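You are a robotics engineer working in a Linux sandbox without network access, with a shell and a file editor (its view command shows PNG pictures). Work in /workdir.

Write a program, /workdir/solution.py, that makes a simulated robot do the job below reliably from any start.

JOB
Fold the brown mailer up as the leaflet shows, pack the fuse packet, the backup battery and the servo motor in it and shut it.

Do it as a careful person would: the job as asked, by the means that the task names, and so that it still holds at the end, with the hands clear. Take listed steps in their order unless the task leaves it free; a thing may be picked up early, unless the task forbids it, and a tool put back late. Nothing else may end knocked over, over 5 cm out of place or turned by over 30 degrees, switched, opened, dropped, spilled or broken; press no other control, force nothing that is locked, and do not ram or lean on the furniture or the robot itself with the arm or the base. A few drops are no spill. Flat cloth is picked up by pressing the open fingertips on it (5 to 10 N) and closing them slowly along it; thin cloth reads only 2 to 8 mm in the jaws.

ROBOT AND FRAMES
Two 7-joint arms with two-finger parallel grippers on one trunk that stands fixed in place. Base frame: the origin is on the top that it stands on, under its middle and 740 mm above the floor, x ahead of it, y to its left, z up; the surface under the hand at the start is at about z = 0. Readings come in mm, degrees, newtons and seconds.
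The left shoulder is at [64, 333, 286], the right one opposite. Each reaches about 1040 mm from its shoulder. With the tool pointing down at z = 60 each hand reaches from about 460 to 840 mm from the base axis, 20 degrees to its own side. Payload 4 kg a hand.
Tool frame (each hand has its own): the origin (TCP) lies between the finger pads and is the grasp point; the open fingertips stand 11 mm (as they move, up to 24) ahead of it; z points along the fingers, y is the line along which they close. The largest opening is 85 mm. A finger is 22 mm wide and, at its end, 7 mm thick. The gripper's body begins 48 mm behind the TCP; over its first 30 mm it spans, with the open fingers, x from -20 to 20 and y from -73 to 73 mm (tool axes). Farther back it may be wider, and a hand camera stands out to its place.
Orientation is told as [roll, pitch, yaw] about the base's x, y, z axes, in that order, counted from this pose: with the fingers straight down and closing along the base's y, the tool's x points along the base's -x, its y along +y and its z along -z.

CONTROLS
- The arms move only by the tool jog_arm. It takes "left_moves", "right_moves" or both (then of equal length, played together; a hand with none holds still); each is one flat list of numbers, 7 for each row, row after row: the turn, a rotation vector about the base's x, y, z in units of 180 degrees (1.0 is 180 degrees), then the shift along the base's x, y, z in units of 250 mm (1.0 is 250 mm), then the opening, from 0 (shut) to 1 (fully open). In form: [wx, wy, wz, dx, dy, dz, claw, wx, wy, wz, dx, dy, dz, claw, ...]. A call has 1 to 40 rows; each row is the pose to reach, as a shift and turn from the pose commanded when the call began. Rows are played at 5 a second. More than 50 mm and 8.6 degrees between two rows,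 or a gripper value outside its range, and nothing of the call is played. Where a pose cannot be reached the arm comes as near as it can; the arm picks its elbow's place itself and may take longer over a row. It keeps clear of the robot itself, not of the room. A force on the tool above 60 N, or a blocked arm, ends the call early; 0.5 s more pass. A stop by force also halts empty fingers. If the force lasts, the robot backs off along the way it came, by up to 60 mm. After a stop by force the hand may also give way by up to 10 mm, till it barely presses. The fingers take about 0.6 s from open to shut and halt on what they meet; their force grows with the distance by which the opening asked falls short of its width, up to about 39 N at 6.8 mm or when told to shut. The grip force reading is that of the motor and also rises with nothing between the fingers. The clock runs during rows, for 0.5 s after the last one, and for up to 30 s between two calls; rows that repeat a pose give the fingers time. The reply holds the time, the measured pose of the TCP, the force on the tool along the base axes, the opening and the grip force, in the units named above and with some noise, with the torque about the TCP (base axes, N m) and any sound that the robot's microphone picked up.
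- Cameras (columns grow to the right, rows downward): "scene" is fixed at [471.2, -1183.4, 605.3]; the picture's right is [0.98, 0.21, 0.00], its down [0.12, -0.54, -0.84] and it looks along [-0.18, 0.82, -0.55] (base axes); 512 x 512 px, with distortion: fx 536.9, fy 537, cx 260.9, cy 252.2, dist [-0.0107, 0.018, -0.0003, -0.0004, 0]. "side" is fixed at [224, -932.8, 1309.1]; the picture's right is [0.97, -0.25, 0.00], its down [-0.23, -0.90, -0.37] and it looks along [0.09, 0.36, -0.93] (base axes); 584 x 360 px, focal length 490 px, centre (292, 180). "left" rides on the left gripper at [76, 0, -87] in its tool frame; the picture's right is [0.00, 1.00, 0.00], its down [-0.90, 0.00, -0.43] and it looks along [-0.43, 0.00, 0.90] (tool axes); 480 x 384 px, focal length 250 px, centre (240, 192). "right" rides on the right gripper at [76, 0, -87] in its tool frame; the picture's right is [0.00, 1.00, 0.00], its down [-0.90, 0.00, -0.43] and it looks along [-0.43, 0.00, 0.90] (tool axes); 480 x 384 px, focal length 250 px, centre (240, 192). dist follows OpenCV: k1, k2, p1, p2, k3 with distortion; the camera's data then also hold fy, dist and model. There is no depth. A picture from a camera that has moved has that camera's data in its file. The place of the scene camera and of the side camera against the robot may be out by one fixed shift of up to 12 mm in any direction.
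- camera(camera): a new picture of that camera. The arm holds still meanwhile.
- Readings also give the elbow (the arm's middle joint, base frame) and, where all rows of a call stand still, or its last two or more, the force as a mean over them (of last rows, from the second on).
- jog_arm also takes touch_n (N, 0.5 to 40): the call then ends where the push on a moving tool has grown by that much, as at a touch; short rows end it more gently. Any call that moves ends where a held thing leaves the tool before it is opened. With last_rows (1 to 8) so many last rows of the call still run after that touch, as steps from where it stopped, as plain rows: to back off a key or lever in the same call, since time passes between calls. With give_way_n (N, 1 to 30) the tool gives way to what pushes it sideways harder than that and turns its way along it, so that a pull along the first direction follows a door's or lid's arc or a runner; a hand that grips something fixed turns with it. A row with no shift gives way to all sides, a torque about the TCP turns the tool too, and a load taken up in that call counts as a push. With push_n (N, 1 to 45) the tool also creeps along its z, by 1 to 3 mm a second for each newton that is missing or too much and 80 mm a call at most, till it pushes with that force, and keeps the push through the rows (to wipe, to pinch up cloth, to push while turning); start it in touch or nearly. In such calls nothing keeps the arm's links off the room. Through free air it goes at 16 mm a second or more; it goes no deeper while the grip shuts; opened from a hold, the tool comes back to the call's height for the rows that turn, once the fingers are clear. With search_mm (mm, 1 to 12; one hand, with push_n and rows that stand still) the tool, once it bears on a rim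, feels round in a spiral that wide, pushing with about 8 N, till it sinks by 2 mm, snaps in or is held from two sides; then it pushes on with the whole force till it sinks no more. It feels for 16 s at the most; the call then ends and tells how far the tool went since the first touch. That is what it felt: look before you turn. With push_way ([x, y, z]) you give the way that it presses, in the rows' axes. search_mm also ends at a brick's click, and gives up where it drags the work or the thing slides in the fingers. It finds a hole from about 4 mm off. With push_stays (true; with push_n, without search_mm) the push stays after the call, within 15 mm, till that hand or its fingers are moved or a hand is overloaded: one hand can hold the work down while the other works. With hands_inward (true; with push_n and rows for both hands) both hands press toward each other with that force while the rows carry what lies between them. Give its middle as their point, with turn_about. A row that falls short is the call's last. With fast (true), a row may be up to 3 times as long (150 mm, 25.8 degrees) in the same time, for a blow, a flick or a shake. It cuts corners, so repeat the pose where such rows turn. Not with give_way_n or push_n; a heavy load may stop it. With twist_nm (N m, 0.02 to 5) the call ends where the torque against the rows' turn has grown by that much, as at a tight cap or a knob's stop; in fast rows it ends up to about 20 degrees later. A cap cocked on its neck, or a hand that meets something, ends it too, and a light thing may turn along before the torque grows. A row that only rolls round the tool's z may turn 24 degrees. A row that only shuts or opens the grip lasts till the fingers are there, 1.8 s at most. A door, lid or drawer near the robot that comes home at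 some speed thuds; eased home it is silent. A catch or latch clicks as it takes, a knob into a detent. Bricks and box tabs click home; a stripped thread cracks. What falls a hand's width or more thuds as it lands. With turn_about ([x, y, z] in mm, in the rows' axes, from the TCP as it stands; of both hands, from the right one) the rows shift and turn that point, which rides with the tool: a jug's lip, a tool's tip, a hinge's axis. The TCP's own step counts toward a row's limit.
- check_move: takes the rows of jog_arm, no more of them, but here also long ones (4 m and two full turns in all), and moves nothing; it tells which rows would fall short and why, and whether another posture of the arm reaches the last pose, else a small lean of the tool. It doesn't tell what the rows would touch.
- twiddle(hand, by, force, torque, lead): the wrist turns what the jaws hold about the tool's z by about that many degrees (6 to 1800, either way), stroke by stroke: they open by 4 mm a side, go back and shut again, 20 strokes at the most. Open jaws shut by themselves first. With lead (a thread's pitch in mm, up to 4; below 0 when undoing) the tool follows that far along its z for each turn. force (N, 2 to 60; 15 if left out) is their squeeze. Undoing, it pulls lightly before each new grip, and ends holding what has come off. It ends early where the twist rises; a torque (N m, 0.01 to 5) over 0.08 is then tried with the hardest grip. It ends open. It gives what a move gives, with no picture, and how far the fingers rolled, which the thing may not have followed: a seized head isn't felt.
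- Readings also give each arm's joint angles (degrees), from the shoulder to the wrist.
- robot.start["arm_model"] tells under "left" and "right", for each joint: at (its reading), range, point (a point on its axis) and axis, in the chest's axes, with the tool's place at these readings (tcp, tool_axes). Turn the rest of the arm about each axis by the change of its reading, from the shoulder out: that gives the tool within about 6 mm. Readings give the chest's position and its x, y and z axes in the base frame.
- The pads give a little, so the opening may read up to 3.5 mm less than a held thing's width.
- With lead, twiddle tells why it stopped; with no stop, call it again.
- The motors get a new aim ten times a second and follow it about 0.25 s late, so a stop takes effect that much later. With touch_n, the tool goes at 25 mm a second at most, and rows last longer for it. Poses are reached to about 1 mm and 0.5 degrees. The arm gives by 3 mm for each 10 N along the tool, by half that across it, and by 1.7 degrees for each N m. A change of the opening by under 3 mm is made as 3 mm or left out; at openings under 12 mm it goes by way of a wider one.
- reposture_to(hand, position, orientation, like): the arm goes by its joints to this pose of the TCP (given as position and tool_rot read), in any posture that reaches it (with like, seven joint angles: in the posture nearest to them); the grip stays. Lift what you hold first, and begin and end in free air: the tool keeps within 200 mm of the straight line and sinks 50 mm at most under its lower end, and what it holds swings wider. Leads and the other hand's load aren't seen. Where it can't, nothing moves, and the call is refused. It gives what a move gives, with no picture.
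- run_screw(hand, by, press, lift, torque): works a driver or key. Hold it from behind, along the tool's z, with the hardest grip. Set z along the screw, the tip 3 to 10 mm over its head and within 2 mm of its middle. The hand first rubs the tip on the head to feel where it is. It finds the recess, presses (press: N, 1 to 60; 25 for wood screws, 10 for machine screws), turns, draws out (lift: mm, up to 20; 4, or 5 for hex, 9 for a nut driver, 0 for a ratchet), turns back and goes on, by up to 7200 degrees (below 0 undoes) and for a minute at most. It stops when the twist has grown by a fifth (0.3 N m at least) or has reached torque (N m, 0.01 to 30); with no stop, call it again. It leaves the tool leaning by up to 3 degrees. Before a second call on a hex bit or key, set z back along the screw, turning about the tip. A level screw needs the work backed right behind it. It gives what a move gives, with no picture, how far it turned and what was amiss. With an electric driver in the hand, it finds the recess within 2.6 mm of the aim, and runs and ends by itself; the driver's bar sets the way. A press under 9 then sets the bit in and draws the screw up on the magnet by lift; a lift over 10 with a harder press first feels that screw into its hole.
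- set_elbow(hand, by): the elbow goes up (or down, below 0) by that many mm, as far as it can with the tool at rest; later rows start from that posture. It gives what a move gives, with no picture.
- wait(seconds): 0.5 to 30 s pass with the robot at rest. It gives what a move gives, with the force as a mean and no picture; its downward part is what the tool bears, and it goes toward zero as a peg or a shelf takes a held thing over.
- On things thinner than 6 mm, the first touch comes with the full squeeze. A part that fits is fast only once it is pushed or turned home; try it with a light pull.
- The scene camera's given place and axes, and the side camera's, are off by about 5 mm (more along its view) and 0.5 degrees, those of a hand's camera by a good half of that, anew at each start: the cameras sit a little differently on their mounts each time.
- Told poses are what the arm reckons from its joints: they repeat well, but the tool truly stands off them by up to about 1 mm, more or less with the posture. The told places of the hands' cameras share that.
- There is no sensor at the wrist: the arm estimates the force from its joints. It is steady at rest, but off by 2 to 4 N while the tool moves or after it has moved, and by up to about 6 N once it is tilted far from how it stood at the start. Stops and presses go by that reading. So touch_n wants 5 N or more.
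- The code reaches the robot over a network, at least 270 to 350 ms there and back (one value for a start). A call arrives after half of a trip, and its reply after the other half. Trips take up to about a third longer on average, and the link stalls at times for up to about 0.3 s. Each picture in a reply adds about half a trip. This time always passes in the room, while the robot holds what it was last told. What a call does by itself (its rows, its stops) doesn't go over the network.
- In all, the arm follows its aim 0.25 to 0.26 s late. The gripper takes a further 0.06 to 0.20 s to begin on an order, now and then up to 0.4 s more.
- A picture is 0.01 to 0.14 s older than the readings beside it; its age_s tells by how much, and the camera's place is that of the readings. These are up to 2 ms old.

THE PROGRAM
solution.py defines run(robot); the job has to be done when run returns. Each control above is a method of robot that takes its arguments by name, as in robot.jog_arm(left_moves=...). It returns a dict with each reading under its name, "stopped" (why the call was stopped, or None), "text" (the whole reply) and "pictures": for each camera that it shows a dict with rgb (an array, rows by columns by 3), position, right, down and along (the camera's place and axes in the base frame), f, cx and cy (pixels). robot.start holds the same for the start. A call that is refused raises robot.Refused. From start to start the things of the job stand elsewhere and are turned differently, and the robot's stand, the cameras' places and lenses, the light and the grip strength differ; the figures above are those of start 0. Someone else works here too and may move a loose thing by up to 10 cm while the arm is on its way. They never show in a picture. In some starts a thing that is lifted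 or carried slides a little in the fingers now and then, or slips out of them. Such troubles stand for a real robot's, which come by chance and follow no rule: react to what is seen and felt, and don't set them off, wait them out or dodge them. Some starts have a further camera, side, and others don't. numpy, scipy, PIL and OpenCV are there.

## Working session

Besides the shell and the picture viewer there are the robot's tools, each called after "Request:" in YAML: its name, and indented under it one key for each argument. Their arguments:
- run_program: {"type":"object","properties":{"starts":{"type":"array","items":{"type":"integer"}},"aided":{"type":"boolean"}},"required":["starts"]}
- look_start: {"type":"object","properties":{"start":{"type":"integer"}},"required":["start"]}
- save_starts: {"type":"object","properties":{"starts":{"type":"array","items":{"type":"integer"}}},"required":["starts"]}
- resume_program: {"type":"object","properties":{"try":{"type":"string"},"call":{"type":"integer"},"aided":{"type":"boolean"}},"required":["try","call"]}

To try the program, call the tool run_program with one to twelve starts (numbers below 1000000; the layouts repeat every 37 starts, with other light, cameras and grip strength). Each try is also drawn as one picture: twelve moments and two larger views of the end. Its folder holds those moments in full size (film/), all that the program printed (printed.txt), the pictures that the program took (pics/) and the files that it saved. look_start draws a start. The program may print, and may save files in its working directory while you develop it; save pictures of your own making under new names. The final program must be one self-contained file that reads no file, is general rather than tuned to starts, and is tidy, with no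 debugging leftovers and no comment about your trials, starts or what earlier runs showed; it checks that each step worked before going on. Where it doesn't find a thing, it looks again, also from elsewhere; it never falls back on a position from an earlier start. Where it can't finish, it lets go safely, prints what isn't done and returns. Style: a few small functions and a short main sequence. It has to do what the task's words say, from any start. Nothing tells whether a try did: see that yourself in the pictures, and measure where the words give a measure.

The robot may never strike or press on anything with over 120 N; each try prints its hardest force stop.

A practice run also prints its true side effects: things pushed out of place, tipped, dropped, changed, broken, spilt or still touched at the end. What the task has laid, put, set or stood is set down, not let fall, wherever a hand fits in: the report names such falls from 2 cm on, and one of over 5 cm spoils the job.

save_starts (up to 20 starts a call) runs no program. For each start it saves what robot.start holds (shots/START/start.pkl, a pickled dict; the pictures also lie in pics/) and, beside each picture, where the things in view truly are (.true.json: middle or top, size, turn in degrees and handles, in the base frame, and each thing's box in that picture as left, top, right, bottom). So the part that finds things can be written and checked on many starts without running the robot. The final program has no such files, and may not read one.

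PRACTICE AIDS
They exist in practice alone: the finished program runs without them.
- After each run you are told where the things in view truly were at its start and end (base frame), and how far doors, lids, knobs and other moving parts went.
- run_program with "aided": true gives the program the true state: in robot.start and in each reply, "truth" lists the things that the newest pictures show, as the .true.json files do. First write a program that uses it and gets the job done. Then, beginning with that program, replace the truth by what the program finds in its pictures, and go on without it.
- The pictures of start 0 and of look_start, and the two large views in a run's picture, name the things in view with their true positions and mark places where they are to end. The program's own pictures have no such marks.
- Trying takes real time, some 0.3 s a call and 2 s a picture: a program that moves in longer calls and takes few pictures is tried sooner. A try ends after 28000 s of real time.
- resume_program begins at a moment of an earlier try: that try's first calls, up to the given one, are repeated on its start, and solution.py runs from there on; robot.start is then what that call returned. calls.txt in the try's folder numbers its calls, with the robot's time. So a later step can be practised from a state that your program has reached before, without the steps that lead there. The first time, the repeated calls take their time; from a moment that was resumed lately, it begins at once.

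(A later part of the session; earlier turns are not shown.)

Request:
run_program:
  starts: [33,17,31,8]
  aided: true

```text
start 33: the program ran to its end; ended at 804 s after 312 calls; force stops 0; side effects: none; picture: runs/070_start33/film.png
truly, at the start (base frame, mm): brown mailer middle [318.0, -444.0, 2.0], turned -69.0 degrees; fuse packet middle [503.0, -657.0, 9.0], turned -113.0 degrees; brown mailer inside top [322.0, -442.0, 3.0], turned -69.0 degrees; backup battery middle [641.0, -555.0, 9.0], turned -105.0 degrees; servo motor middle [449.0, -722.0, 9.0], turned 118.0 degrees; leaflet middle [607.0, -165.0, 133.0], turned -42.0 degrees; brown mailer right back ear middle [443.0, -526.0, 2.0], turned to 0.0 degrees (shut 90.0, open 0.0); brown mailer right lid wing middle [523.0, -485.0, 2.0], turned to 0.0 degrees (shut 90.0, open 0.0); brown mailer right outer wall middle [364.0, -565.0, 2.0], turned to -0.0 degrees (shut 90.0, open 0.0); brown mailer back wall middle [402.0, -412.0, 2.0], turned to -0.0 degrees (shut 90.0, open 0.0); brown mailer right wall top middle [376.0, -598.0, 2.0], turned to 0.0 degrees (shut 90.0, open 0.0); brown mailer lid middle [484.0, -382.0, 2.0], turned to -0.0 degrees (shut 90.0, open 0.0); brown mailer right inner wall middle [388.0, -630.0, 2.0], turned to 0.0 degrees (shut 90.0, open 0.0); brown mailer right front ear middle [278.0, -587.0, 2.0], turned to -0.0 degrees (shut 90.0, open 0.0); brown mailer tuck flap middle [562.0, -352.0, 2.0], turned to -0.0 degrees (shut 90.0, open 0.0); brown mailer front wall middle [235.0, -475.0, 2.0], turned to 0.0 degrees (shut 90.0, open 0.0)
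truly, at the end (base frame, mm): brown mailer middle [415.0, -301.0, 2.0], turned -52.0 degrees; fuse packet middle [380.0, -258.0, 12.0], turned -142.0 degrees; brown mailer inside top [418.0, -299.0, 3.0], turned -52.0 degrees; backup battery middle [448.0, -340.0, 12.0], turned -141.0 degrees; servo motor middle [403.0, -305.0, 12.0], turned 37.0 degrees; pink cloth middle [181.0, -59.0, 17.0], its own corners [[122.0, -114.0, 1.0], [200.0, -96.0, 1.0], [264.0, 38.0, 1.0], [152.0, 24.0, 6.0]], 26% lying open; brown mailer right wall top middle [473.0, -377.0, 64.0], turned to 91.9 degrees (shut 90.0, open 0.0); brown mailer right lid wing middle [467.0, -368.0, 39.0], turned to 94.5 degrees (shut 90.0, open 0.0); brown mailer right outer wall middle [475.0, -379.0, 33.0], turned to 89.6 degrees (shut 90.0, open 0.0); brown mailer right inner wall middle [471.0, -374.0, 33.0], turned to 87.5 degrees (shut 90.0, open 0.0); brown mailer lid middle [415.0, -301.0, 62.0], turned to 91.3 degrees (shut 90.0, open 0.0); brown mailer front wall middle [369.0, -337.0, 33.0], turned to 89.3 degrees (shut 90.0, open 0.0); brown mailer tuck flap middle [371.0, -335.0, 32.0], turned to 88.3 degrees (shut 90.0, open 0.0); brown mailer left wall top middle [356.0, -226.0, 64.0], turned to 91.1 degrees (shut 90.0, open 0.0); brown mailer right back ear middle [498.0, -357.0, 31.0], turned to 89.5 degrees (shut 90.0, open 0.0); blue cloth middle [24.0, -187.0, 23.0], its own corners [[24.0, -181.0, 1.0], [75.0, -227.0, 1.0], [113.0, -222.0, 3.0], [-37.0, -138.0, 16.0]], 18% lying open
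truly, parts that move: brown mailer right back ear turns from 90 (shut) to 0 (open) degrees: 0 at the start, -46.9 to 146.4 on the way, 89.5 at the end; brown mailer right lid wing turns from 90 (shut) to 0 (open) degrees: 0 at the start, -0.5 to 168.4 on the way, 94.5 at the end; brown mailer right outer wall turns from 90 (shut) to 0 (open) degrees: -0 at the start, -0.1 to 90.4 on the way, 89.6 at the end; brown mailer back wall turns from 90 (shut) to 0 (open) degrees: -0 at the start, -0.2 to 152.8 on the way, 91.1 at the end; brown mailer right wall top turns from 90 (shut) to 0 (open) degrees: 0 at the start, 0 to 94.8 on the way, 91.9 at the end; brown mailer lid turns from 90 (shut) to 0 (open) degrees: -0 at the start, -10.4 to 91.3 on the way, 91.3 at the end; brown mailer right inner wall turns from 90 (shut) to 0 (open) degrees: 0 at the start, -0.1 to 130.2 on the way, 87.5 at the end; brown mailer right front ear turns from 90 (shut) to 0 (open) degrees: -0 at the start, -12.6 to 154.8 on the way, 89.5 at the end
Not done: shutting the lid, and what follows (it would not stay)

start 17: the program ran to its end; ended at 720 s after 310 calls; force stops 0; side effects: none; picture: runs/070_start17/film.png
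truly, at the start (base frame, mm): brown mailer middle [399.0, -441.0, 2.0], turned 44.0 degrees; fuse packet middle [547.0, -599.0, 9.0], turned -3.0 degrees; brown mailer inside top [396.0, -438.0, 3.0], turned 44.0 degrees; backup battery middle [648.0, -528.0, 9.0], turned 83.0 degrees; servo motor middle [577.0, -487.0, 9.0], turned 109.0 degrees; leaflet middle [547.0, -81.0, 133.0], turned -44.0 degrees; brown mailer front wall middle [461.0, -504.0, 2.0], turned to 0.0 degrees (shut 90.0, open 0.0); brown mailer left front ear middle [374.0, -588.0, 2.0], turned to -0.0 degrees (shut 90.0, open 0.0); brown mailer left outer wall middle [306.0, -532.0, 2.0], turned to -0.0 degrees (shut 90.0, open 0.0); brown mailer right front ear middle [546.0, -419.0, 2.0], turned to -0.0 degrees (shut 90.0, open 0.0); brown mailer left wall top middle [281.0, -556.0, 2.0], turned to -0.0 degrees (shut 90.0, open 0.0); brown mailer left inner wall middle [257.0, -580.0, 2.0], turned to -0.0 degrees (shut 90.0, open 0.0); model arm hand middle [820.0, -682.0, 270.0], turned to -0.0 degrees (shut -15.0, open 90.0); brown mailer right outer wall middle [492.0, -350.0, 2.0], turned to -0.0 degrees (shut 90.0, open 0.0); model arm forearm middle [820.0, -670.0, 213.0], turned to -0.0 degrees (shut -15.0, open 95.0); brown mailer back wall middle [337.0, -377.0, 2.0], turned to -0.0 degrees (shut 90.0, open 0.0)
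truly, at the end (base frame, mm): brown mailer middle [417.0, -301.0, 2.0], turned -52.0 degrees; fuse packet middle [381.0, -261.0, 12.0], turned 38.0 degrees; brown mailer inside top [420.0, -298.0, 3.0], turned -52.0 degrees; backup battery middle [449.0, -341.0, 12.0], turned 39.0 degrees; servo motor middle [406.0, -306.0, 12.0], turned 39.0 degrees; brown mailer tuck flap middle [445.0, -280.0, 187.0], turned to 67.5 degrees (shut 90.0, open 0.0); brown mailer right lid wing middle [498.0, -346.0, 121.0], turned to 95.1 degrees (shut 90.0, open 0.0); pink cloth middle [146.0, -24.0, 17.0], its own corners [[87.0, -79.0, 1.0], [165.0, -61.0, 1.0], [229.0, 74.0, 1.0], [116.0, 59.0, 6.0]], 26% lying open; brown mailer right wall top middle [475.0, -376.0, 65.0], turned to 87.7 degrees (shut 90.0, open 0.0); brown mailer left lid wing middle [398.0, -176.0, 121.0], turned to -3.7 degrees (shut 90.0, open 0.0); brown mailer right front ear middle [450.0, -396.0, 32.0], turned to 89.5 degrees (shut 90.0, open 0.0); brown mailer lid middle [464.0, -265.0, 120.0], turned to -0.3 degrees (shut 90.0, open 0.0); brown mailer right outer wall middle [477.0, -379.0, 33.0], turned to 89.6 degrees (shut 90.0, open 0.0); brown mailer right inner wall middle [473.0, -373.0, 34.0], turned to 91.6 degrees (shut 90.0, open 0.0); brown mailer front wall middle [372.0, -336.0, 33.0], turned to 89.9 degrees (shut 90.0, open 0.0); brown mailer left wall top middle [359.0, -226.0, 64.0], turned to 91.5 degrees (shut 90.0, open 0.0)
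truly, parts that move: brown mailer front wall turns from 90 (shut) to 0 (open) degrees: 0 at the start, 0 to 147.1 on the way, 89.9 at the end; brown mailer left front ear turns from 90 (shut) to 0 (open) degrees: -0 at the start, -27.9 to 149.1 on the way, 89.5 at the end; brown mailer left outer wall turns from 90 (shut) to 0 (open) degrees: -0 at the start, -0.1 to 90.5 on the way, 89.6 at the end; brown mailer right front ear turns from 90 (shut) to 0 (open) degrees: -0 at the start, -12.9 to 153.2 on the way, 89.5 at the end; brown mailer left wall top turns from 90 (shut) to 0 (open) degrees: -0 at the start, -1.4 to 93.7 on the way, 91.5 at the end; brown mailer left inner wall turns from 90 (shut) to 0 (open) degrees: -0 at the start, -0 to 138.3 on the way, 87.9 at the end; model arm hand turns from -15 (shut) to 90 (open) degrees: -0 at the start, -0 to -0 on the way, -0 at the end; brown mailer right outer wall turns from 90 (shut) to 0 (open) degrees: -0 at the start, -0 to 90.4 on the way, 89.6 at the end
Not done: folding the tuck, and what follows (a hand was held up (stopped in row 6 (left hand): the arm was blocked (upper arm on something outside); the commanded pose is now the measured one))

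start 31: the program ran to its end; ended at 517 s after 222 calls; force stops 0; side effects: none; picture: runs/070_start31/film.png
truly, at the start (base frame, mm): brown mailer middle [228.0, -396.0, 2.0], turned -50.0 degrees; fuse packet middle [515.0, -485.0, 9.0], turned 38.0 degrees; brown mailer inside top [231.0, -393.0, 3.0], turned -50.0 degrees; backup battery middle [493.0, -602.0, 9.0], turned 4.0 degrees; servo motor middle [406.0, -673.0, 9.0], turned -52.0 degrees; leaflet middle [587.0, -135.0, 133.0], turned -47.0 degrees; brown mailer left lid wing middle [294.0, -197.0, 2.0], turned to 0.0 degrees (shut 90.0, open 0.0); brown mailer tuck flap middle [428.0, -229.0, 2.0], turned to -0.0 degrees (shut 90.0, open 0.0); pink cloth middle [146.0, -24.0, 17.0], its own corners [[87.0, -79.0, 1.0], [165.0, -61.0, 1.0], [229.0, 74.0, 1.0], [116.0, 59.0, 6.0]], 26% lying open; brown mailer right wall top middle [334.0, -522.0, 2.0], turned to 0.0 degrees (shut 90.0, open 0.0); brown mailer right inner wall middle [356.0, -548.0, 2.0], turned to 0.0 degrees (shut 90.0, open 0.0); brown mailer right outer wall middle [312.0, -495.0, 2.0], turned to -0.0 degrees (shut 90.0, open 0.0); brown mailer right back ear middle [373.0, -432.0, 2.0], turned to 0.0 degrees (shut 90.0, open 0.0); brown mailer lid middle [364.0, -282.0, 2.0], turned to -0.0 degrees (shut 90.0, open 0.0); brown mailer left back ear middle [219.0, -247.0, 2.0], turned to 0.0 degrees (shut 90.0, open 0.0); brown mailer right front ear middle [238.0, -544.0, 2.0], turned to -0.0 degrees (shut 90.0, open 0.0)
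truly, at the end (base frame, mm): brown mailer middle [399.0, -374.0, 2.0], turned -60.0 degrees; fuse packet middle [579.0, -552.0, 9.0], turned 45.0 degrees; brown mailer inside top [402.0, -372.0, 3.0], turned -60.0 degrees; backup battery middle [510.0, -621.0, 9.0], turned 45.0 degrees; servo motor middle [440.0, -695.0, 9.0], turned -135.0 degrees; brown mailer tuck flap middle [451.0, -343.0, 204.0], turned to 0.9 degrees (shut 90.0, open 0.0); brown mailer right lid wing middle [506.0, -439.0, 121.0], turned to -0.0 degrees (shut 90.0, open 0.0); brown mailer lid middle [450.0, -344.0, 120.0], turned to -0.3 degrees (shut 90.0, open 0.0); brown mailer right wall top middle [446.0, -456.0, 65.0], turned to 83.4 degrees (shut 90.0, open 0.0); pink cloth middle [146.0, -24.0, 17.0], its own corners [[87.0, -79.0, 1.0], [165.0, -61.0, 1.0], [229.0, 74.0, 1.0], [116.0, 59.0, 6.0]], 26% lying open; brown mailer right front ear middle [419.0, -472.0, 31.0], turned to 89.5 degrees (shut 90.0, open 0.0); brown mailer right inner wall middle [444.0, -453.0, 34.0], turned to 95.9 degrees (shut 90.0, open 0.0); brown mailer right outer wall middle [448.0, -459.0, 33.0], turned to 89.6 degrees (shut 90.0, open 0.0); brown mailer front wall middle [349.0, -403.0, 33.0], turned to 90.6 degrees (shut 90.0, open 0.0); brown mailer right back ear middle [474.0, -440.0, 32.0], turned to 89.5 degrees (shut 90.0, open 0.0); brown mailer left lid wing middle [395.0, -249.0, 121.0], turned to 0.1 degrees (shut 90.0, open 0.0)
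truly, parts that move: brown mailer left lid wing turns from 90 (shut) to 0 (open) degrees: 0 at the start, 0 to 0.1 on the way, 0.1 at the end; brown mailer tuck flap turns from 90 (shut) to 0 (open) degrees: -0 at the start, -0 to 8.8 on the way, 0.9 at the end; brown mailer right wall top turns from 90 (shut) to 0 (open) degrees: 0 at the start, 0 to 88.4 on the way, 83.4 at the end; brown mailer right inner wall turns from 90 (shut) to 0 (open) degrees: 0 at the start, 0 to 126 on the way, 95.9 at the end; brown mailer right outer wall turns from 90 (shut) to 0 (open) degrees: -0 at the start, -0 to 90.5 on the way, 89.6 at the end; brown mailer right back ear turns from 90 (shut) to 0 (open) degrees: 0 at the start, -33.2 to 143.5 on the way, 89.5 at the end; brown mailer lid turns from 90 (shut) to 0 (open) degrees: -0 at the start, -10.1 to 40.1 on the way, -0.3 at the end; brown mailer left back ear turns from 90 (shut) to 0 (open) degrees: 0 at the start, -33.2 to 145.1 on the way, 80 at the end
Not done: locking the right wall, and what follows (the jaws missed the wall)

start 8: the program ran to its end; ended at 833 s after 349 calls; force stops 0; side effects: none; picture: runs/070_start8/film.png
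truly, at the start (base frame, mm): brown mailer middle [239.0, -465.0, 2.0], turned -50.0 degrees; fuse packet middle [456.0, -642.0, 9.0], turned -134.0 degrees; brown mailer inside top [242.0, -462.0, 3.0], turned -50.0 degrees; backup battery middle [614.0, -422.0, 9.0], turned 25.0 degrees; servo motor middle [533.0, -494.0, 9.0], turned -96.0 degrees; brown mailer right lid wing middle [445.0, -437.0, 2.0], turned to 0.0 degrees (shut 90.0, open 0.0); brown mailer right back ear middle [383.0, -502.0, 2.0], turned to 0.0 degrees (shut 90.0, open 0.0); brown mailer lid middle [375.0, -352.0, 2.0], turned to -0.0 degrees (shut 90.0, open 0.0); brown mailer back wall middle [307.0, -408.0, 2.0], turned to -0.0 degrees (shut 90.0, open 0.0); brown mailer tuck flap middle [439.0, -299.0, 2.0], turned to -0.0 degrees (shut 90.0, open 0.0); brown mailer right outer wall middle [322.0, -565.0, 2.0], turned to -0.0 degrees (shut 90.0, open 0.0); brown mailer right wall top middle [344.0, -592.0, 2.0], turned to 0.0 degrees (shut 90.0, open 0.0); brown mailer right inner wall middle [366.0, -618.0, 2.0], turned to 0.0 degrees (shut 90.0, open 0.0); pink cloth middle [146.0, -24.0, 17.0], its own corners [[87.0, -79.0, 1.0], [165.0, -61.0, 1.0], [229.0, 74.0, 1.0], [116.0, 59.0, 6.0]], 26% lying open; brown mailer left lid wing middle [305.0, -267.0, 2.0], turned to 0.0 degrees (shut 90.0, open 0.0); leaflet middle [640.0, -208.0, 133.0], turned -42.0 degrees
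truly, at the end (base frame, mm): brown mailer middle [412.0, -302.0, 2.0], turned -52.0 degrees; fuse packet middle [378.0, -260.0, 12.0], turned -141.0 degrees; brown mailer inside top [415.0, -299.0, 3.0], turned -52.0 degrees; backup battery middle [445.0, -342.0, 12.0], turned 39.0 degrees; servo motor middle [420.0, -298.0, 12.0], turned -142.0 degrees; pink cloth middle [146.0, -24.0, 17.0], its own corners [[87.0, -79.0, 1.0], [165.0, -61.0, 1.0], [229.0, 74.0, 1.0], [116.0, 59.0, 6.0]], 26% lying open; brown mailer right wall top middle [471.0, -376.0, 65.0], turned to 83.1 degrees (shut 90.0, open 0.0); brown mailer right front ear middle [446.0, -396.0, 32.0], turned to 89.5 degrees (shut 90.0, open 0.0); brown mailer right lid wing middle [466.0, -368.0, 39.0], turned to 94.6 degrees (shut 90.0, open 0.0); brown mailer right inner wall middle [469.0, -373.0, 34.0], turned to 96.2 degrees (shut 90.0, open 0.0); brown mailer right outer wall middle [473.0, -379.0, 33.0], turned to 89.6 degrees (shut 90.0, open 0.0); brown mailer lid middle [412.0, -302.0, 62.0], turned to 91.3 degrees (shut 90.0, open 0.0); brown mailer front wall middle [367.0, -338.0, 33.0], turned to 89.3 degrees (shut 90.0, open 0.0); brown mailer tuck flap middle [369.0, -336.0, 32.0], turned to 88.2 degrees (shut 90.0, open 0.0); brown mailer left wall top middle [353.0, -227.0, 64.0], turned to 92.7 degrees (shut 90.0, open 0.0); brown mailer right back ear middle [496.0, -357.0, 31.0], turned to 89.5 degrees (shut 90.0, open 0.0)
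truly, parts that move: brown mailer right lid wing turns from 90 (shut) to 0 (open) degrees: 0 at the start, -0.8 to 168.7 on the way, 94.6 at the end; brown mailer right back ear turns from 90 (shut) to 0 (open) degrees: 0 at the start, -37 to 146.1 on the way, 89.5 at the end; brown mailer lid turns from 90 (shut) to 0 (open) degrees: -0 at the start, -9.3 to 91.4 on the way, 91.3 at the end; brown mailer back wall turns from 90 (shut) to 0 (open) degrees: -0 at the start, -0 to 150.4 on the way, 91 at the end; brown mailer tuck flap turns from 90 (shut) to 0 (open) degrees: -0 at the start, -0 to 115.8 on the way, 88.2 at the end; brown mailer right outer wall turns from 90 (shut) to 0 (open) degrees: -0 at the start, -0 to 90.4 on the way, 89.6 at the end; brown mailer right wall top turns from 90 (shut) to 0 (open) degrees: 0 at the start, -0.1 to 90 on the way, 83.1 at the end; brown mailer right inner wall turns from 90 (shut) to 0 (open) degrees: 0 at the start, 0 to 127.5 on the way, 96.2 at the end
```

```bash
cd /workdir; ls; ls runs | tail -8; cat lg.sh; ./lg.sh 070 'AGAIN|TROUBLE|shut|latched|bent|pressed|packed' 200
```

```text
allfake.out
allfake.py
build.sh
cal.py
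cal2.py
cal3.py
cal4.py
cal5.py
core.py
dev.py
e1.py
e2.py
e3.py
fake.py
fing.py
geo.py
lay.py
lg.sh
lib.py
mont.py
old
ov.py
pics
res.py
runs
seq.py
seq1.py
seq2.py
seq3.py
shots
sight.py
solution.py
start0
steps.py
tab.py
tf2.init
tf2.py
tryfake.py
v
vis.py
vt.py
vt2.py
x1.py
x2.py
x3.py
066_start17
067_start17
068_start17
069_start17
070_start17
070_start31
070_start33
070_start8
#!/bin/bash
# lg.sh run pattern : filtered logs of all starts of a run
for d in runs/$1_start*; do echo "== ${d##*_}"; grep -E "$2" $d/log.txt | sed -e 's/L[FB]E=[78][0-9] //g' -e 's/front=\(89\|90\) //' -e 's/  */ /g' -e 's/ J3 [-0-9]*//' | cut -c1-${3:-170}; done
== start17
#78 t209 bent err[ 0.9 -1.1 -0.3] tilt 1 | back=76 front=91 LBE=-18 LFE=-13 lid=-8 RBE=-18 | r [ 66 95 130] F[4 0 1] gap 3.2
#128 t337 shut err[-1.5 0.9 -0.5] | RBE=90 RFE=90 RIW=121 ROW=90 RWT=58 | r [ 93 -18 15] F[-7 0 12] gap 9.1
#131 t346 latched err[-0.1 1.1 -0.5] clicks=2 | back=83 RBE=90 RFE=90 RIW=97 ROW=90 RWT=83 | r [95 32 19] F[-9 9 36] gap 9.9 o[-64 -57 39]
#162 t418 shut err[-0.4 0.4 0.2] | LBE=90 LFE=90 LIW=123 LOW=90 LWT=56 RBE=90 RFE=90 RIW=90 ROW=90 RWT=89 | l [-96 -18 15] F[-2 1 8] gap 9.1
#165 t427 latched err[ 1.6 1.3 -0.8] clicks=0 | LBE=90 LFE=90 LIW=109 LOW=90 LWT=69 RBE=90 RFE=90 RIW=90 ROW=90 RWT=89 | l [-93 31 20] F[-12 11 39] gap 11.2 o[ 68 -58 39]
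#169 t436 AGAIN what=locking the left wall | LIW=74 LOW=51 LWT=38 RFE=90 RIW=90 ROW=90 RWT=89
#179 t460 shut err[ 1.7 0.9 -0.4] | LBE=90 LFE=90 LIW=121 LOW=90 LWT=59 RBE=90 RFE=90 RIW=90 ROW=90 RWT=89 | l [-94 -18 17] F[-2 1 8] gap 9.1
#187 t478 latched err[ 5.4 -0.8 -2.4] clicks=2 | LBE=90 LFE=90 LIW=87 LOW=90 LWT=94 RBE=90 RFE=90 RIW=90 ROW=90 RWT=89 | l [-89 31 17] F[-4 12 38] gap 10.9 o[ 69 -60 39]
#193 t490 packed err[258.2 -9.3 48. ] name=fuse packet score=0.01
#204 t514 packed err[ 2. -1.3 1. ] name=fuse packet score=0.63
#206 t516 packed name=backup battery score=0
#217 t539 packed err[ 1.2 -2.3 -1. ] name=backup battery score=0.76
#219 t541 packed err[206.3 407.5 0. ] name=servo motor score=0.22
#230 t563 packed err[-8.7 1.7 -1. ] name=servo motor score=0.62
#263 t644 AGAIN what=folding the tuck | LBE=90 LFE=90 LIW=88 LLW=-4 LOW=90 LWT=92 RFE=90 RLW=95 RWT=88 tuck=68
#269 t657 TROUBLE what=folding the tuck why=the jaws missed the wall | back=89 LLW=-4 RBE=90 RFE=90 RIW=92 RLW=95 ROW=90 RWT=88 tuck=68
#281 t677 AGAIN what=folding the tuck | LLW=-4 LWT=92 RFE=90 RIW=92 RLW=95 ROW=90 RWT=88 tuck=68
#286 t688 TROUBLE what=folding the tuck why=a hand was held up (stopped in row 6 (left hand): the arm was blocked (upper arm on something outside); the commanded pose is now the measured one) | back=8
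#298 t706 AGAIN what=folding the tuck | LLW=-4 LWT=92 RFE=90 RIW=92 RLW=95 ROW=90 RWT=88 tuck=68
== start31
#103 t254 bent err[-2.4 -0.3 -0.2] tilt 1 | back=78 front=91 LBE=-16 LFE=-5 lid=-10 RBE=-16 | r [ 65 93 129] F[ 2 1 -2] gap 3.2
#153 t384 shut err[-2.9 1.5 -0.4] | back=80 RBE=90 RFE=90 RIW=123 ROW=90 RWT=57 | r [ 92 -18 16] F[-7 -2 8] gap 9.2
#156 t393 latched err[-2. 4.5 0.6] clicks=0 | back=83 RBE=90 RFE=90 RIW=102 ROW=90 RWT=79 | r [92 31 19] F[-8 11 36] gap 9.7 o[-63 -55 38]
#160 t402 AGAIN what=locking the right wall | RFE=90 RIW=91 ROW=90 RWT=88
#173 t423 TROUBLE what=locking the right wall why=the jaws missed the wall | front=91 RFE=90 RWT=88
#185 t442 AGAIN what=locking the right wall | front=91 RBE=90 RFE=90 RIW=91 ROW=90 RWT=88
#203 t479 shut err[14.1 -5.8 -0.2] tilt 1 | front=91 LFE=172 RBE=90 RFE=90 RIW=93 ROW=90 RWT=87 | r [109 -16 25] F[16 1 21] gap 9.9
#206 t488 latched err[10.3 7.9 5.8] tilt 2 clicks=0 | LFE=172 RBE=90 RFE=90 RIW=95 ROW=90 RWT=86 | r [106 30 27] F[14 12 38] gap 14.0 o[-76 -58 31]
#210 t498 AGAIN what=locking the right wall | RBE=90 RFE=90 RIW=96 ROW=90 RWT=83
== start33
#53 t154 AGAIN what=raising the back wall | LBE=-17 lid=15
#83 t236 bent err[ 0.3 -0.2 0.4] tilt 1 | back=78 front=91 LBE=-24 lid=-10 RBE=-24 | r [ 65 93 130] F[2 0 0] gap 3.3
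#144 t384 shut err[-1.8 0.8 0.3] | RBE=90 RFE=90 RIW=121 ROW=90 RWT=59 | r [ 94 -18 16] F[-4 -2 11] gap 9.3
#147 t394 latched err[-0.4 1.1 0.3] clicks=2 | back=88 RBE=90 RFE=90 RIW=89 ROW=90 RWT=92 | r [94 32 18] F[-5 7 38] gap 9.6 o[-63 -57 38]
#178 t469 shut err[ 0.5 -0.4 -0.1] | LBE=90 LFE=90 LIW=122 LOW=90 LWT=57 RBE=90 RFE=90 RIW=86 ROW=90 RWT=94 | l [-95 -19 16] F[0 3 9] gap 9.3
#181 t478 latched err[ 1.1 0.4 -1.1] clicks=2 | LBE=90 LFE=90 LIW=94 LOW=90 LWT=86 RBE=90 RFE=90 RIW=86 ROW=90 RWT=94 | l [-94 31 18] F[-13 11 38] gap 9.9 o[ 66 -58 38]
#187 t490 packed err[ 272.7 -103.9 -65. ] name=fuse packet score=0.0
#198 t514 packed err[ 0.3 0.4 -1. ] name=fuse packet score=0.57
#200 t516 packed name=backup battery score=0
#211 t539 packed err[ 0.7 -2.3 1. ] name=backup battery score=0.76
#213 t541 packed err[-343.1 338.8 -17. ] name=servo motor score=0.22
#224 t566 packed err[-10.2 1.3 0. ] name=servo motor score=0.64
#274 t704 pressed err[-1.8 -4.4 -0. ] | LBE=90 LFE=90 LIW=88 LLW=96 LOW=90 LWT=92 lid=91 RFE=90 RWT=92 tuck=88 | r [ 26 -33 62] F[ 1 1 10] gap 51.6
#278 t715 AGAIN what=shutting the lid | back=91 lid=91 RBE=90 RFE=90 RIW=87 RLW=94 ROW=90 RWT=92 tuck=88
#285 t738 pressed err[0.5 0.6 0.5] | LBE=90 LFE=90 LIW=88 LLW=96 LOW=90 LWT=91 lid=91 RFE=90 RWT=92 tuck=88 | r [ 26 -33 62] F[0 2 9] gap 51.3
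#289 t750 AGAIN what=shutting the lid | back=91 lid=91 RBE=90 RFE=90 RIW=87 RLW=94 ROW=90 RWT=92 tuck=88
#296 t773 pressed err[-0.2 0.5 0.5] | LBE=90 LFE=90 LIW=88 LLW=96 LOW=90 LWT=91 lid=91 RFE=90 RWT=92 tuck=88 | r [ 25 -32 62] F[1 2 6] gap 50.7
#300 t785 AGAIN what=shutting the lid | back=91 lid=91 RBE=90 RFE=90 RIW=88 RLW=94 ROW=90 RWT=92 tuck=88
== start8
#97 t238 bent err[ 0.1 -0. 0.1] tilt 1 | back=78 front=91 LBE=-18 LFE=-5 lid=-9 RBE=-18 | r [ 65 94 130] F[ 1 2 -2] gap 3.2
#147 t366 shut err[-2.3 2.4 0.1] | back=81 RBE=90 RFE=90 RIW=121 ROW=90 RWT=58 | r [ 93 -18 15] F[-6 1 8] gap 9.2
#151 t376 latched err[-1.1 4.1 0.1] clicks=2 | back=84 RBE=90 RFE=90 RIW=96 ROW=90 RWT=85 | r [94 32 19] F[-4 12 37] gap 9.6 o[-63 -55 38]
#182 t448 shut err[ 3.2 -0.4 0.5] | LBE=90 LFE=90 LIW=104 LOW=90 LWT=71 RBE=90 RFE=90 RIW=95 ROW=90 RWT=84 | l [-90 -18 21] F[ 3 2 11] gap 13.2
#185 t457 latched err[ 6. -0.1 -0.5] tilt 1 clicks=0 | LBE=90 LFE=90 LIW=109 LOW=90 LWT=69 RFE=90 RIW=95 ROW=90 RWT=84 | l [-89 28 20] F[-5 10 37] gap 10.8 o[ 65 -58 38]
#189 t466 AGAIN what=locking the left wall | LFE=90 LIW=109 LOW=90 LWT=70 RBE=90 RFE=90 RIW=95 ROW=90 RWT=84
#199 t489 shut err[-0.4 -0.2 0.3] | LBE=90 LFE=90 LIW=109 LOW=90 LWT=71 RBE=90 RFE=90 RIW=95 ROW=90 RWT=84 | l [-96 -19 18] F[-4 2 10] gap 9.2
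#210 t509 latched err[ 7.7 -3. -1.7] tilt 1 clicks=2 | front=91 LBE=90 LFE=90 LIW=86 LOW=90 LWT=94 RBE=90 RFE=90 RIW=95 ROW=90 RWT=84 | l [-87 29 17] F[-4 11 38] gap 10.0 o[ 73 -62 39]
#216 t522 packed err[ 256.3 -105.3 -84. ] name=fuse packet score=0.01
#227 t544 packed err[-2.1 -0.4 -1. ] name=fuse packet score=0.66
#229 t546 packed name=backup battery score=0
#240 t569 packed err[ 2.1 -2.2 0. ] name=backup battery score=0.74
#242 t571 packed err[ 29.3 402.7 -1. ] name=servo motor score=0.22
#253 t593 packed err[-9.3 2.8 -1. ] name=servo motor score=0.61
#311 t737 pressed err[-2.5 -1.4 0.3] | LBE=90 LFE=90 LIW=86 LLW=96 LOW=90 LWT=93 lid=91 RFE=90 RWT=83 tuck=88 | r [ 25 -33 62] F[-1 3 9] gap 51.6
#315 t748 AGAIN what=shutting the lid | back=91 lid=91 RBE=90 RFE=90 RIW=96 RLW=95 ROW=90 RWT=83 tuck=88
#322 t771 pressed err[ 0.7 2.3 -0.3] | LBE=90 LFE=90 LIW=86 LLW=96 LOW=90 LWT=93 lid=91 RFE=90 RWT=83 tuck=88 | r [ 24 -34 62] F[-2 3 10] gap 51.6
#326 t783 AGAIN what=shutting the lid | back=91 lid=91 RBE=90 RFE=90 RIW=96 RLW=95 ROW=90 RWT=83 tuck=88
#333 t806 pressed err[ 0.6 2.4 -0.3] | LBE=90 LFE=90 LIW=87 LLW=96 LOW=90 LWT=93 lid=91 RFE=90 RWT=83 tuck=88 | r [ 24 -33 62] F[-2 3 9] gap 51.2
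```

```bash
cd /workdir; cat core.py
```

```text
"""Folds the mailer up, packs the three spares in it and shuts it."""
import re
from contextlib import contextmanager, suppress

import cv2
import numpy as np
from scipy.spatial.transform import Rotation

BASES = {'left': np.array([60., 330.]), 'right': np.array([60., -330.])}
TOOL_DOWN = np.diag([-1., 1., -1.])
FRONT, BACK, RIGHTWARD = -90, 90, 0     # where a hand's camera stands out, in the mailer's frame


class Unfinished(Exception):
    """A step could not be done."""


def spin(degrees):
    c, s = np.cos(np.radians(degrees)), np.sin(np.radians(degrees))
    return np.array([[c, -s], [s, c]])


def polar(radius, degrees):
    return radius * spin(degrees)[:, 0]


def unit(vector):
    return np.divide(vector, np.linalg.norm(vector))


def wrap(degrees, span=360):
    return (degrees + span / 2) % span - span / 2


class Frame:
    """A place and a turn on the table. The mailer's u runs along it, its v toward the lid."""

    def __init__(self, x, y, yaw):
        self.xy, self.yaw = np.array([x, y], float), float(yaw)

    def world(self, points):
        points = np.array(points, float)
        points[..., :2] = points[..., :2] @ spin(self.yaw).T + self.xy
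        return points

    def local(self, points):
        points = np.array(points, float)
        points[..., :2] = (points[..., :2] - self.xy) @ spin(self.yaw)
        return points

    def way(self, u, v):
        return spin(self.yaw) @ [u, v]

    def pose(self, at, lean=(0, 0), camera=FRONT, claw=0., spot=(0, 0)):
        """A hand's pose: fingertips, lean of the wrist, heading of the camera, opening, and
        the spot at the fingertips, along the tool's x and y, that is meant."""
        return np.r_[self.world(at), self.way(*lean), self.yaw + camera, claw, spot]


def shifted(pose, way=(0, 0), up=0):
    return pose + np.r_[way, up, np.zeros(6)]


def raised(pose, by):
    return shifted(pose, up=by)


def at_least(pose, z):
    return raised(pose, max(0, z - pose[2]))


def with_claw(pose, claw):
    return np.r_[pose[:6], claw, pose[7:]]


def finger_reach(claw):
    return 24 - 13 * claw ** 2.2


def tool_of(pose):
    """The TCP's position and axes for a pose."""
    lean = Rotation.from_rotvec(np.radians([-pose[4], pose[3], 0]))
    axes = (lean * Rotation.from_euler('z', pose[5] - 180, degrees=True)).as_matrix() @ TOOL_DOWN
    return pose[:3] - axes @ [*pose[7:], finger_reach(pose[6])], axes


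def pose_of(tips, axes, fingers):
    up = -axes[:, 2]
    lean = up[:2] / max(np.hypot(*up[:2]), 1e-9) * np.degrees(np.arccos(min(up[2], 1.)))
    upright = Rotation.from_rotvec(np.radians([lean[1], -lean[0], 0])).apply(axes[:, 0])
    return np.r_[tips, lean, np.degrees(np.arctan2(upright[1], upright[0])), fingers]


def swung(pose, hinge, way, degrees):
    """The pose turned about a level hinge."""
    turn = Rotation.from_rotvec(np.radians(degrees) * np.r_[way, 0])
    return pose_of(hinge + turn.apply(pose[:3] - hinge), turn.as_matrix() @ tool_of(pose)[1], pose[6:])


class Arms:
    """Moves both hands through poses and keeps the newest readings."""

    def __init__(self, robot):
        self.robot, self.reply = robot, robot.start
        self.aim = {hand: self.measured(hand, [min(1., self.gap(hand) / 85), 0, 0]) for hand in BASES}
        self.mounts = {hand: np.zeros(7) for hand in BASES}
        self.clicks = 0

    def gap(self, hand):
        return self.reply[hand + '_finger_gap']

    def measured(self, hand, fingers=None):
        claw, *spot = fingers or self.aim[hand][6:]
        turn = Rotation.from_euler('xyz', self.reply[hand + '_tool_rot'], degrees=True)
        axes = turn.as_matrix() @ TOOL_DOWN
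        tips = self.reply[hand + '_position'] + axes @ [*spot, finger_reach(claw)]
        return self.unwound(hand, pose_of(tips, axes, [claw, *spot]))

    @staticmethod
    def unwound(hand, pose):
        """The same pose, counted so that the wrist never turns through its stop on the way there."""
        way = pose[:2] + 5 * pose[3:5] - BASES[hand]
        away = np.degrees(np.arctan2(way[1], way[0]))
        return np.r_[pose[:5], away + wrap(pose[5] - away), pose[6:]]

    def rows(self, paths, step, turn):
        rows = {hand: [self.aim[hand]] for hand in paths}
        for i in range(max(map(len, paths.values()))):
            legs = {hand: (rows[hand][-1], self.unwound(hand, path[min(i, len(path) - 1)]))
                    for hand, path in paths.items()}
            count = 1
            for a, b in legs.values():
                swing = np.hypot(np.linalg.norm(b[3:5] - a[3:5]), b[5] - a[5]) * 1.1
                shift = np.linalg.norm(b[:3] - a[:3]) + np.linalg.norm(b[7:] - a[7:]) + .3 * swing
                count = max(count, int(np.ceil(shift / step)), int(np.ceil(swing / turn)))
            for hand, (a, b) in legs.items():
                rows[hand] += list(np.linspace(a, b, count + 1)[1:])
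        return {hand: poses[1:] for hand, poses in rows.items()}

    def play(self, rows, **options):
        moves = {}
        for hand, poses in rows.items():
            place, axes = tool_of(self.aim[hand])
            moves[hand + '_moves'] = flat = []
            for pose in poses:
                p, a = tool_of(pose)
                row = np.r_[Rotation.from_matrix(a @ axes.T).as_rotvec() / np.pi, (p - place) / 250]
                flat += [float(x) for x in row] + [float(np.clip(pose[6], 0, 1))]
            self.aim[hand] = pose
        self.reply = self.robot.jog_arm(**moves, **options)
        self.clicks += self.reply['text'].count('click')
        stopped = self.reply['stopped'] or ('out of reach' if 'out of reach' in self.reply['text'] else None)
        for hand in rows:
            if stopped or 'push_n' in options:
                self.aim[hand] = self.measured(hand)
        return stopped

    def move(self, paths, step=40., turn=8., rest=0, loaded=False, **options):
        """Plays the hands' paths together. Tells whether a touch, or a load that slipped out, ended the move.
        Card that comes off the fingers doesn't end it."""
        rows = {hand: poses + poses[-1:] * rest for hand, poses in self.rows(paths, step, turn).items()}
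        while all(rows.values()):
            stopped = self.play({hand: poses[:40] for hand, poses in rows.items()}, **options)
            emptied = 'left the tool' in self.reply['text']
            if not stopped:
                rows = {hand: poses[40:] for hand, poses in rows.items()}
            elif emptied and not loaded:
                row = int(re.search(r'stopped in row (\d+)', self.reply['text'])[1])
                rows = self.rows({hand: poses[row - 1:] for hand, poses in rows.items()}, step, turn)
            elif emptied or 'touch_n' in options:
                return True
            else:
                raise Unfinished(f'a hand was held up ({stopped})')
        return False

    def go(self, hand, *path, **options):
        return self.move({hand: path}, **options)

    def travel(self, paths, **options):
        """A move that ends in free air; what the arms then read is taken as their place."""
        self.move(paths, **options)
        for hand in paths:
            self.aim[hand] = self.measured(hand)

    def fly(self, hand, *path, **options):
        self.travel({hand: path}, **options)

    def touch(self, hand):
        """Goes down until the fingertips bear on something, and tells whether they do."""
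        return self.go(hand, raised(self.aim[hand], -26), touch_n=6, step=3.5)

    def level(self, hand):
        """Sets the fingertips on the bench, or level with it beyond its edge, and tells their height."""
        if not self.touch(hand):
            self.fly(hand, at_least(self.aim[hand], 0))
        return self.aim[hand][2]

    def pin(self, hand, force=27, brace=(0, 0)):
        """Presses down on what is under the fingertips until this hand moves again.
        The arm's give is allowed for, so that the fingers drag only as hard as brace asks."""
        if not self.touch(hand):
            raise Unfinished('the fingers met nothing to bear on')
        along = tool_of(self.aim[hand])[1][:, 2]
        give = 1.2 * np.eye(3) - .6 * np.outer(along, along)
        aside = (give @ [*brace, -force])[:2]
        self.go(hand, shifted(self.aim[hand], aside, -force / 2), step=8, rest=5,
                push_n=force, push_stays=True, push_way=[0, 0, -1])
        self.aim[hand] = shifted(self.aim[hand], aside, -force)

    def unpin(self, hand, *path):
        self.fly(hand, raised(self.measured(hand), 4), *path, step=25)

    def repose(self, hand, joints):
        """Brings the arm into the posture nearest to joints, with the hand where it is."""
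        self.reply = self.robot.reposture_to(hand=hand, position=self.reply[hand + '_position'],
                                             orientation=self.reply[hand + '_tool_rot'], like=joints)
        self.aim[hand] = self.measured(hand)

    def wait(self, seconds):
        self.reply = self.robot.wait(seconds=seconds)

    def view(self, hand, *path):
        """What the hand's camera sees at the end of path."""
        self.fly(hand, *path)
        return View(self.robot.camera(camera=hand)['pictures'][hand], self.mounts[hand])
```

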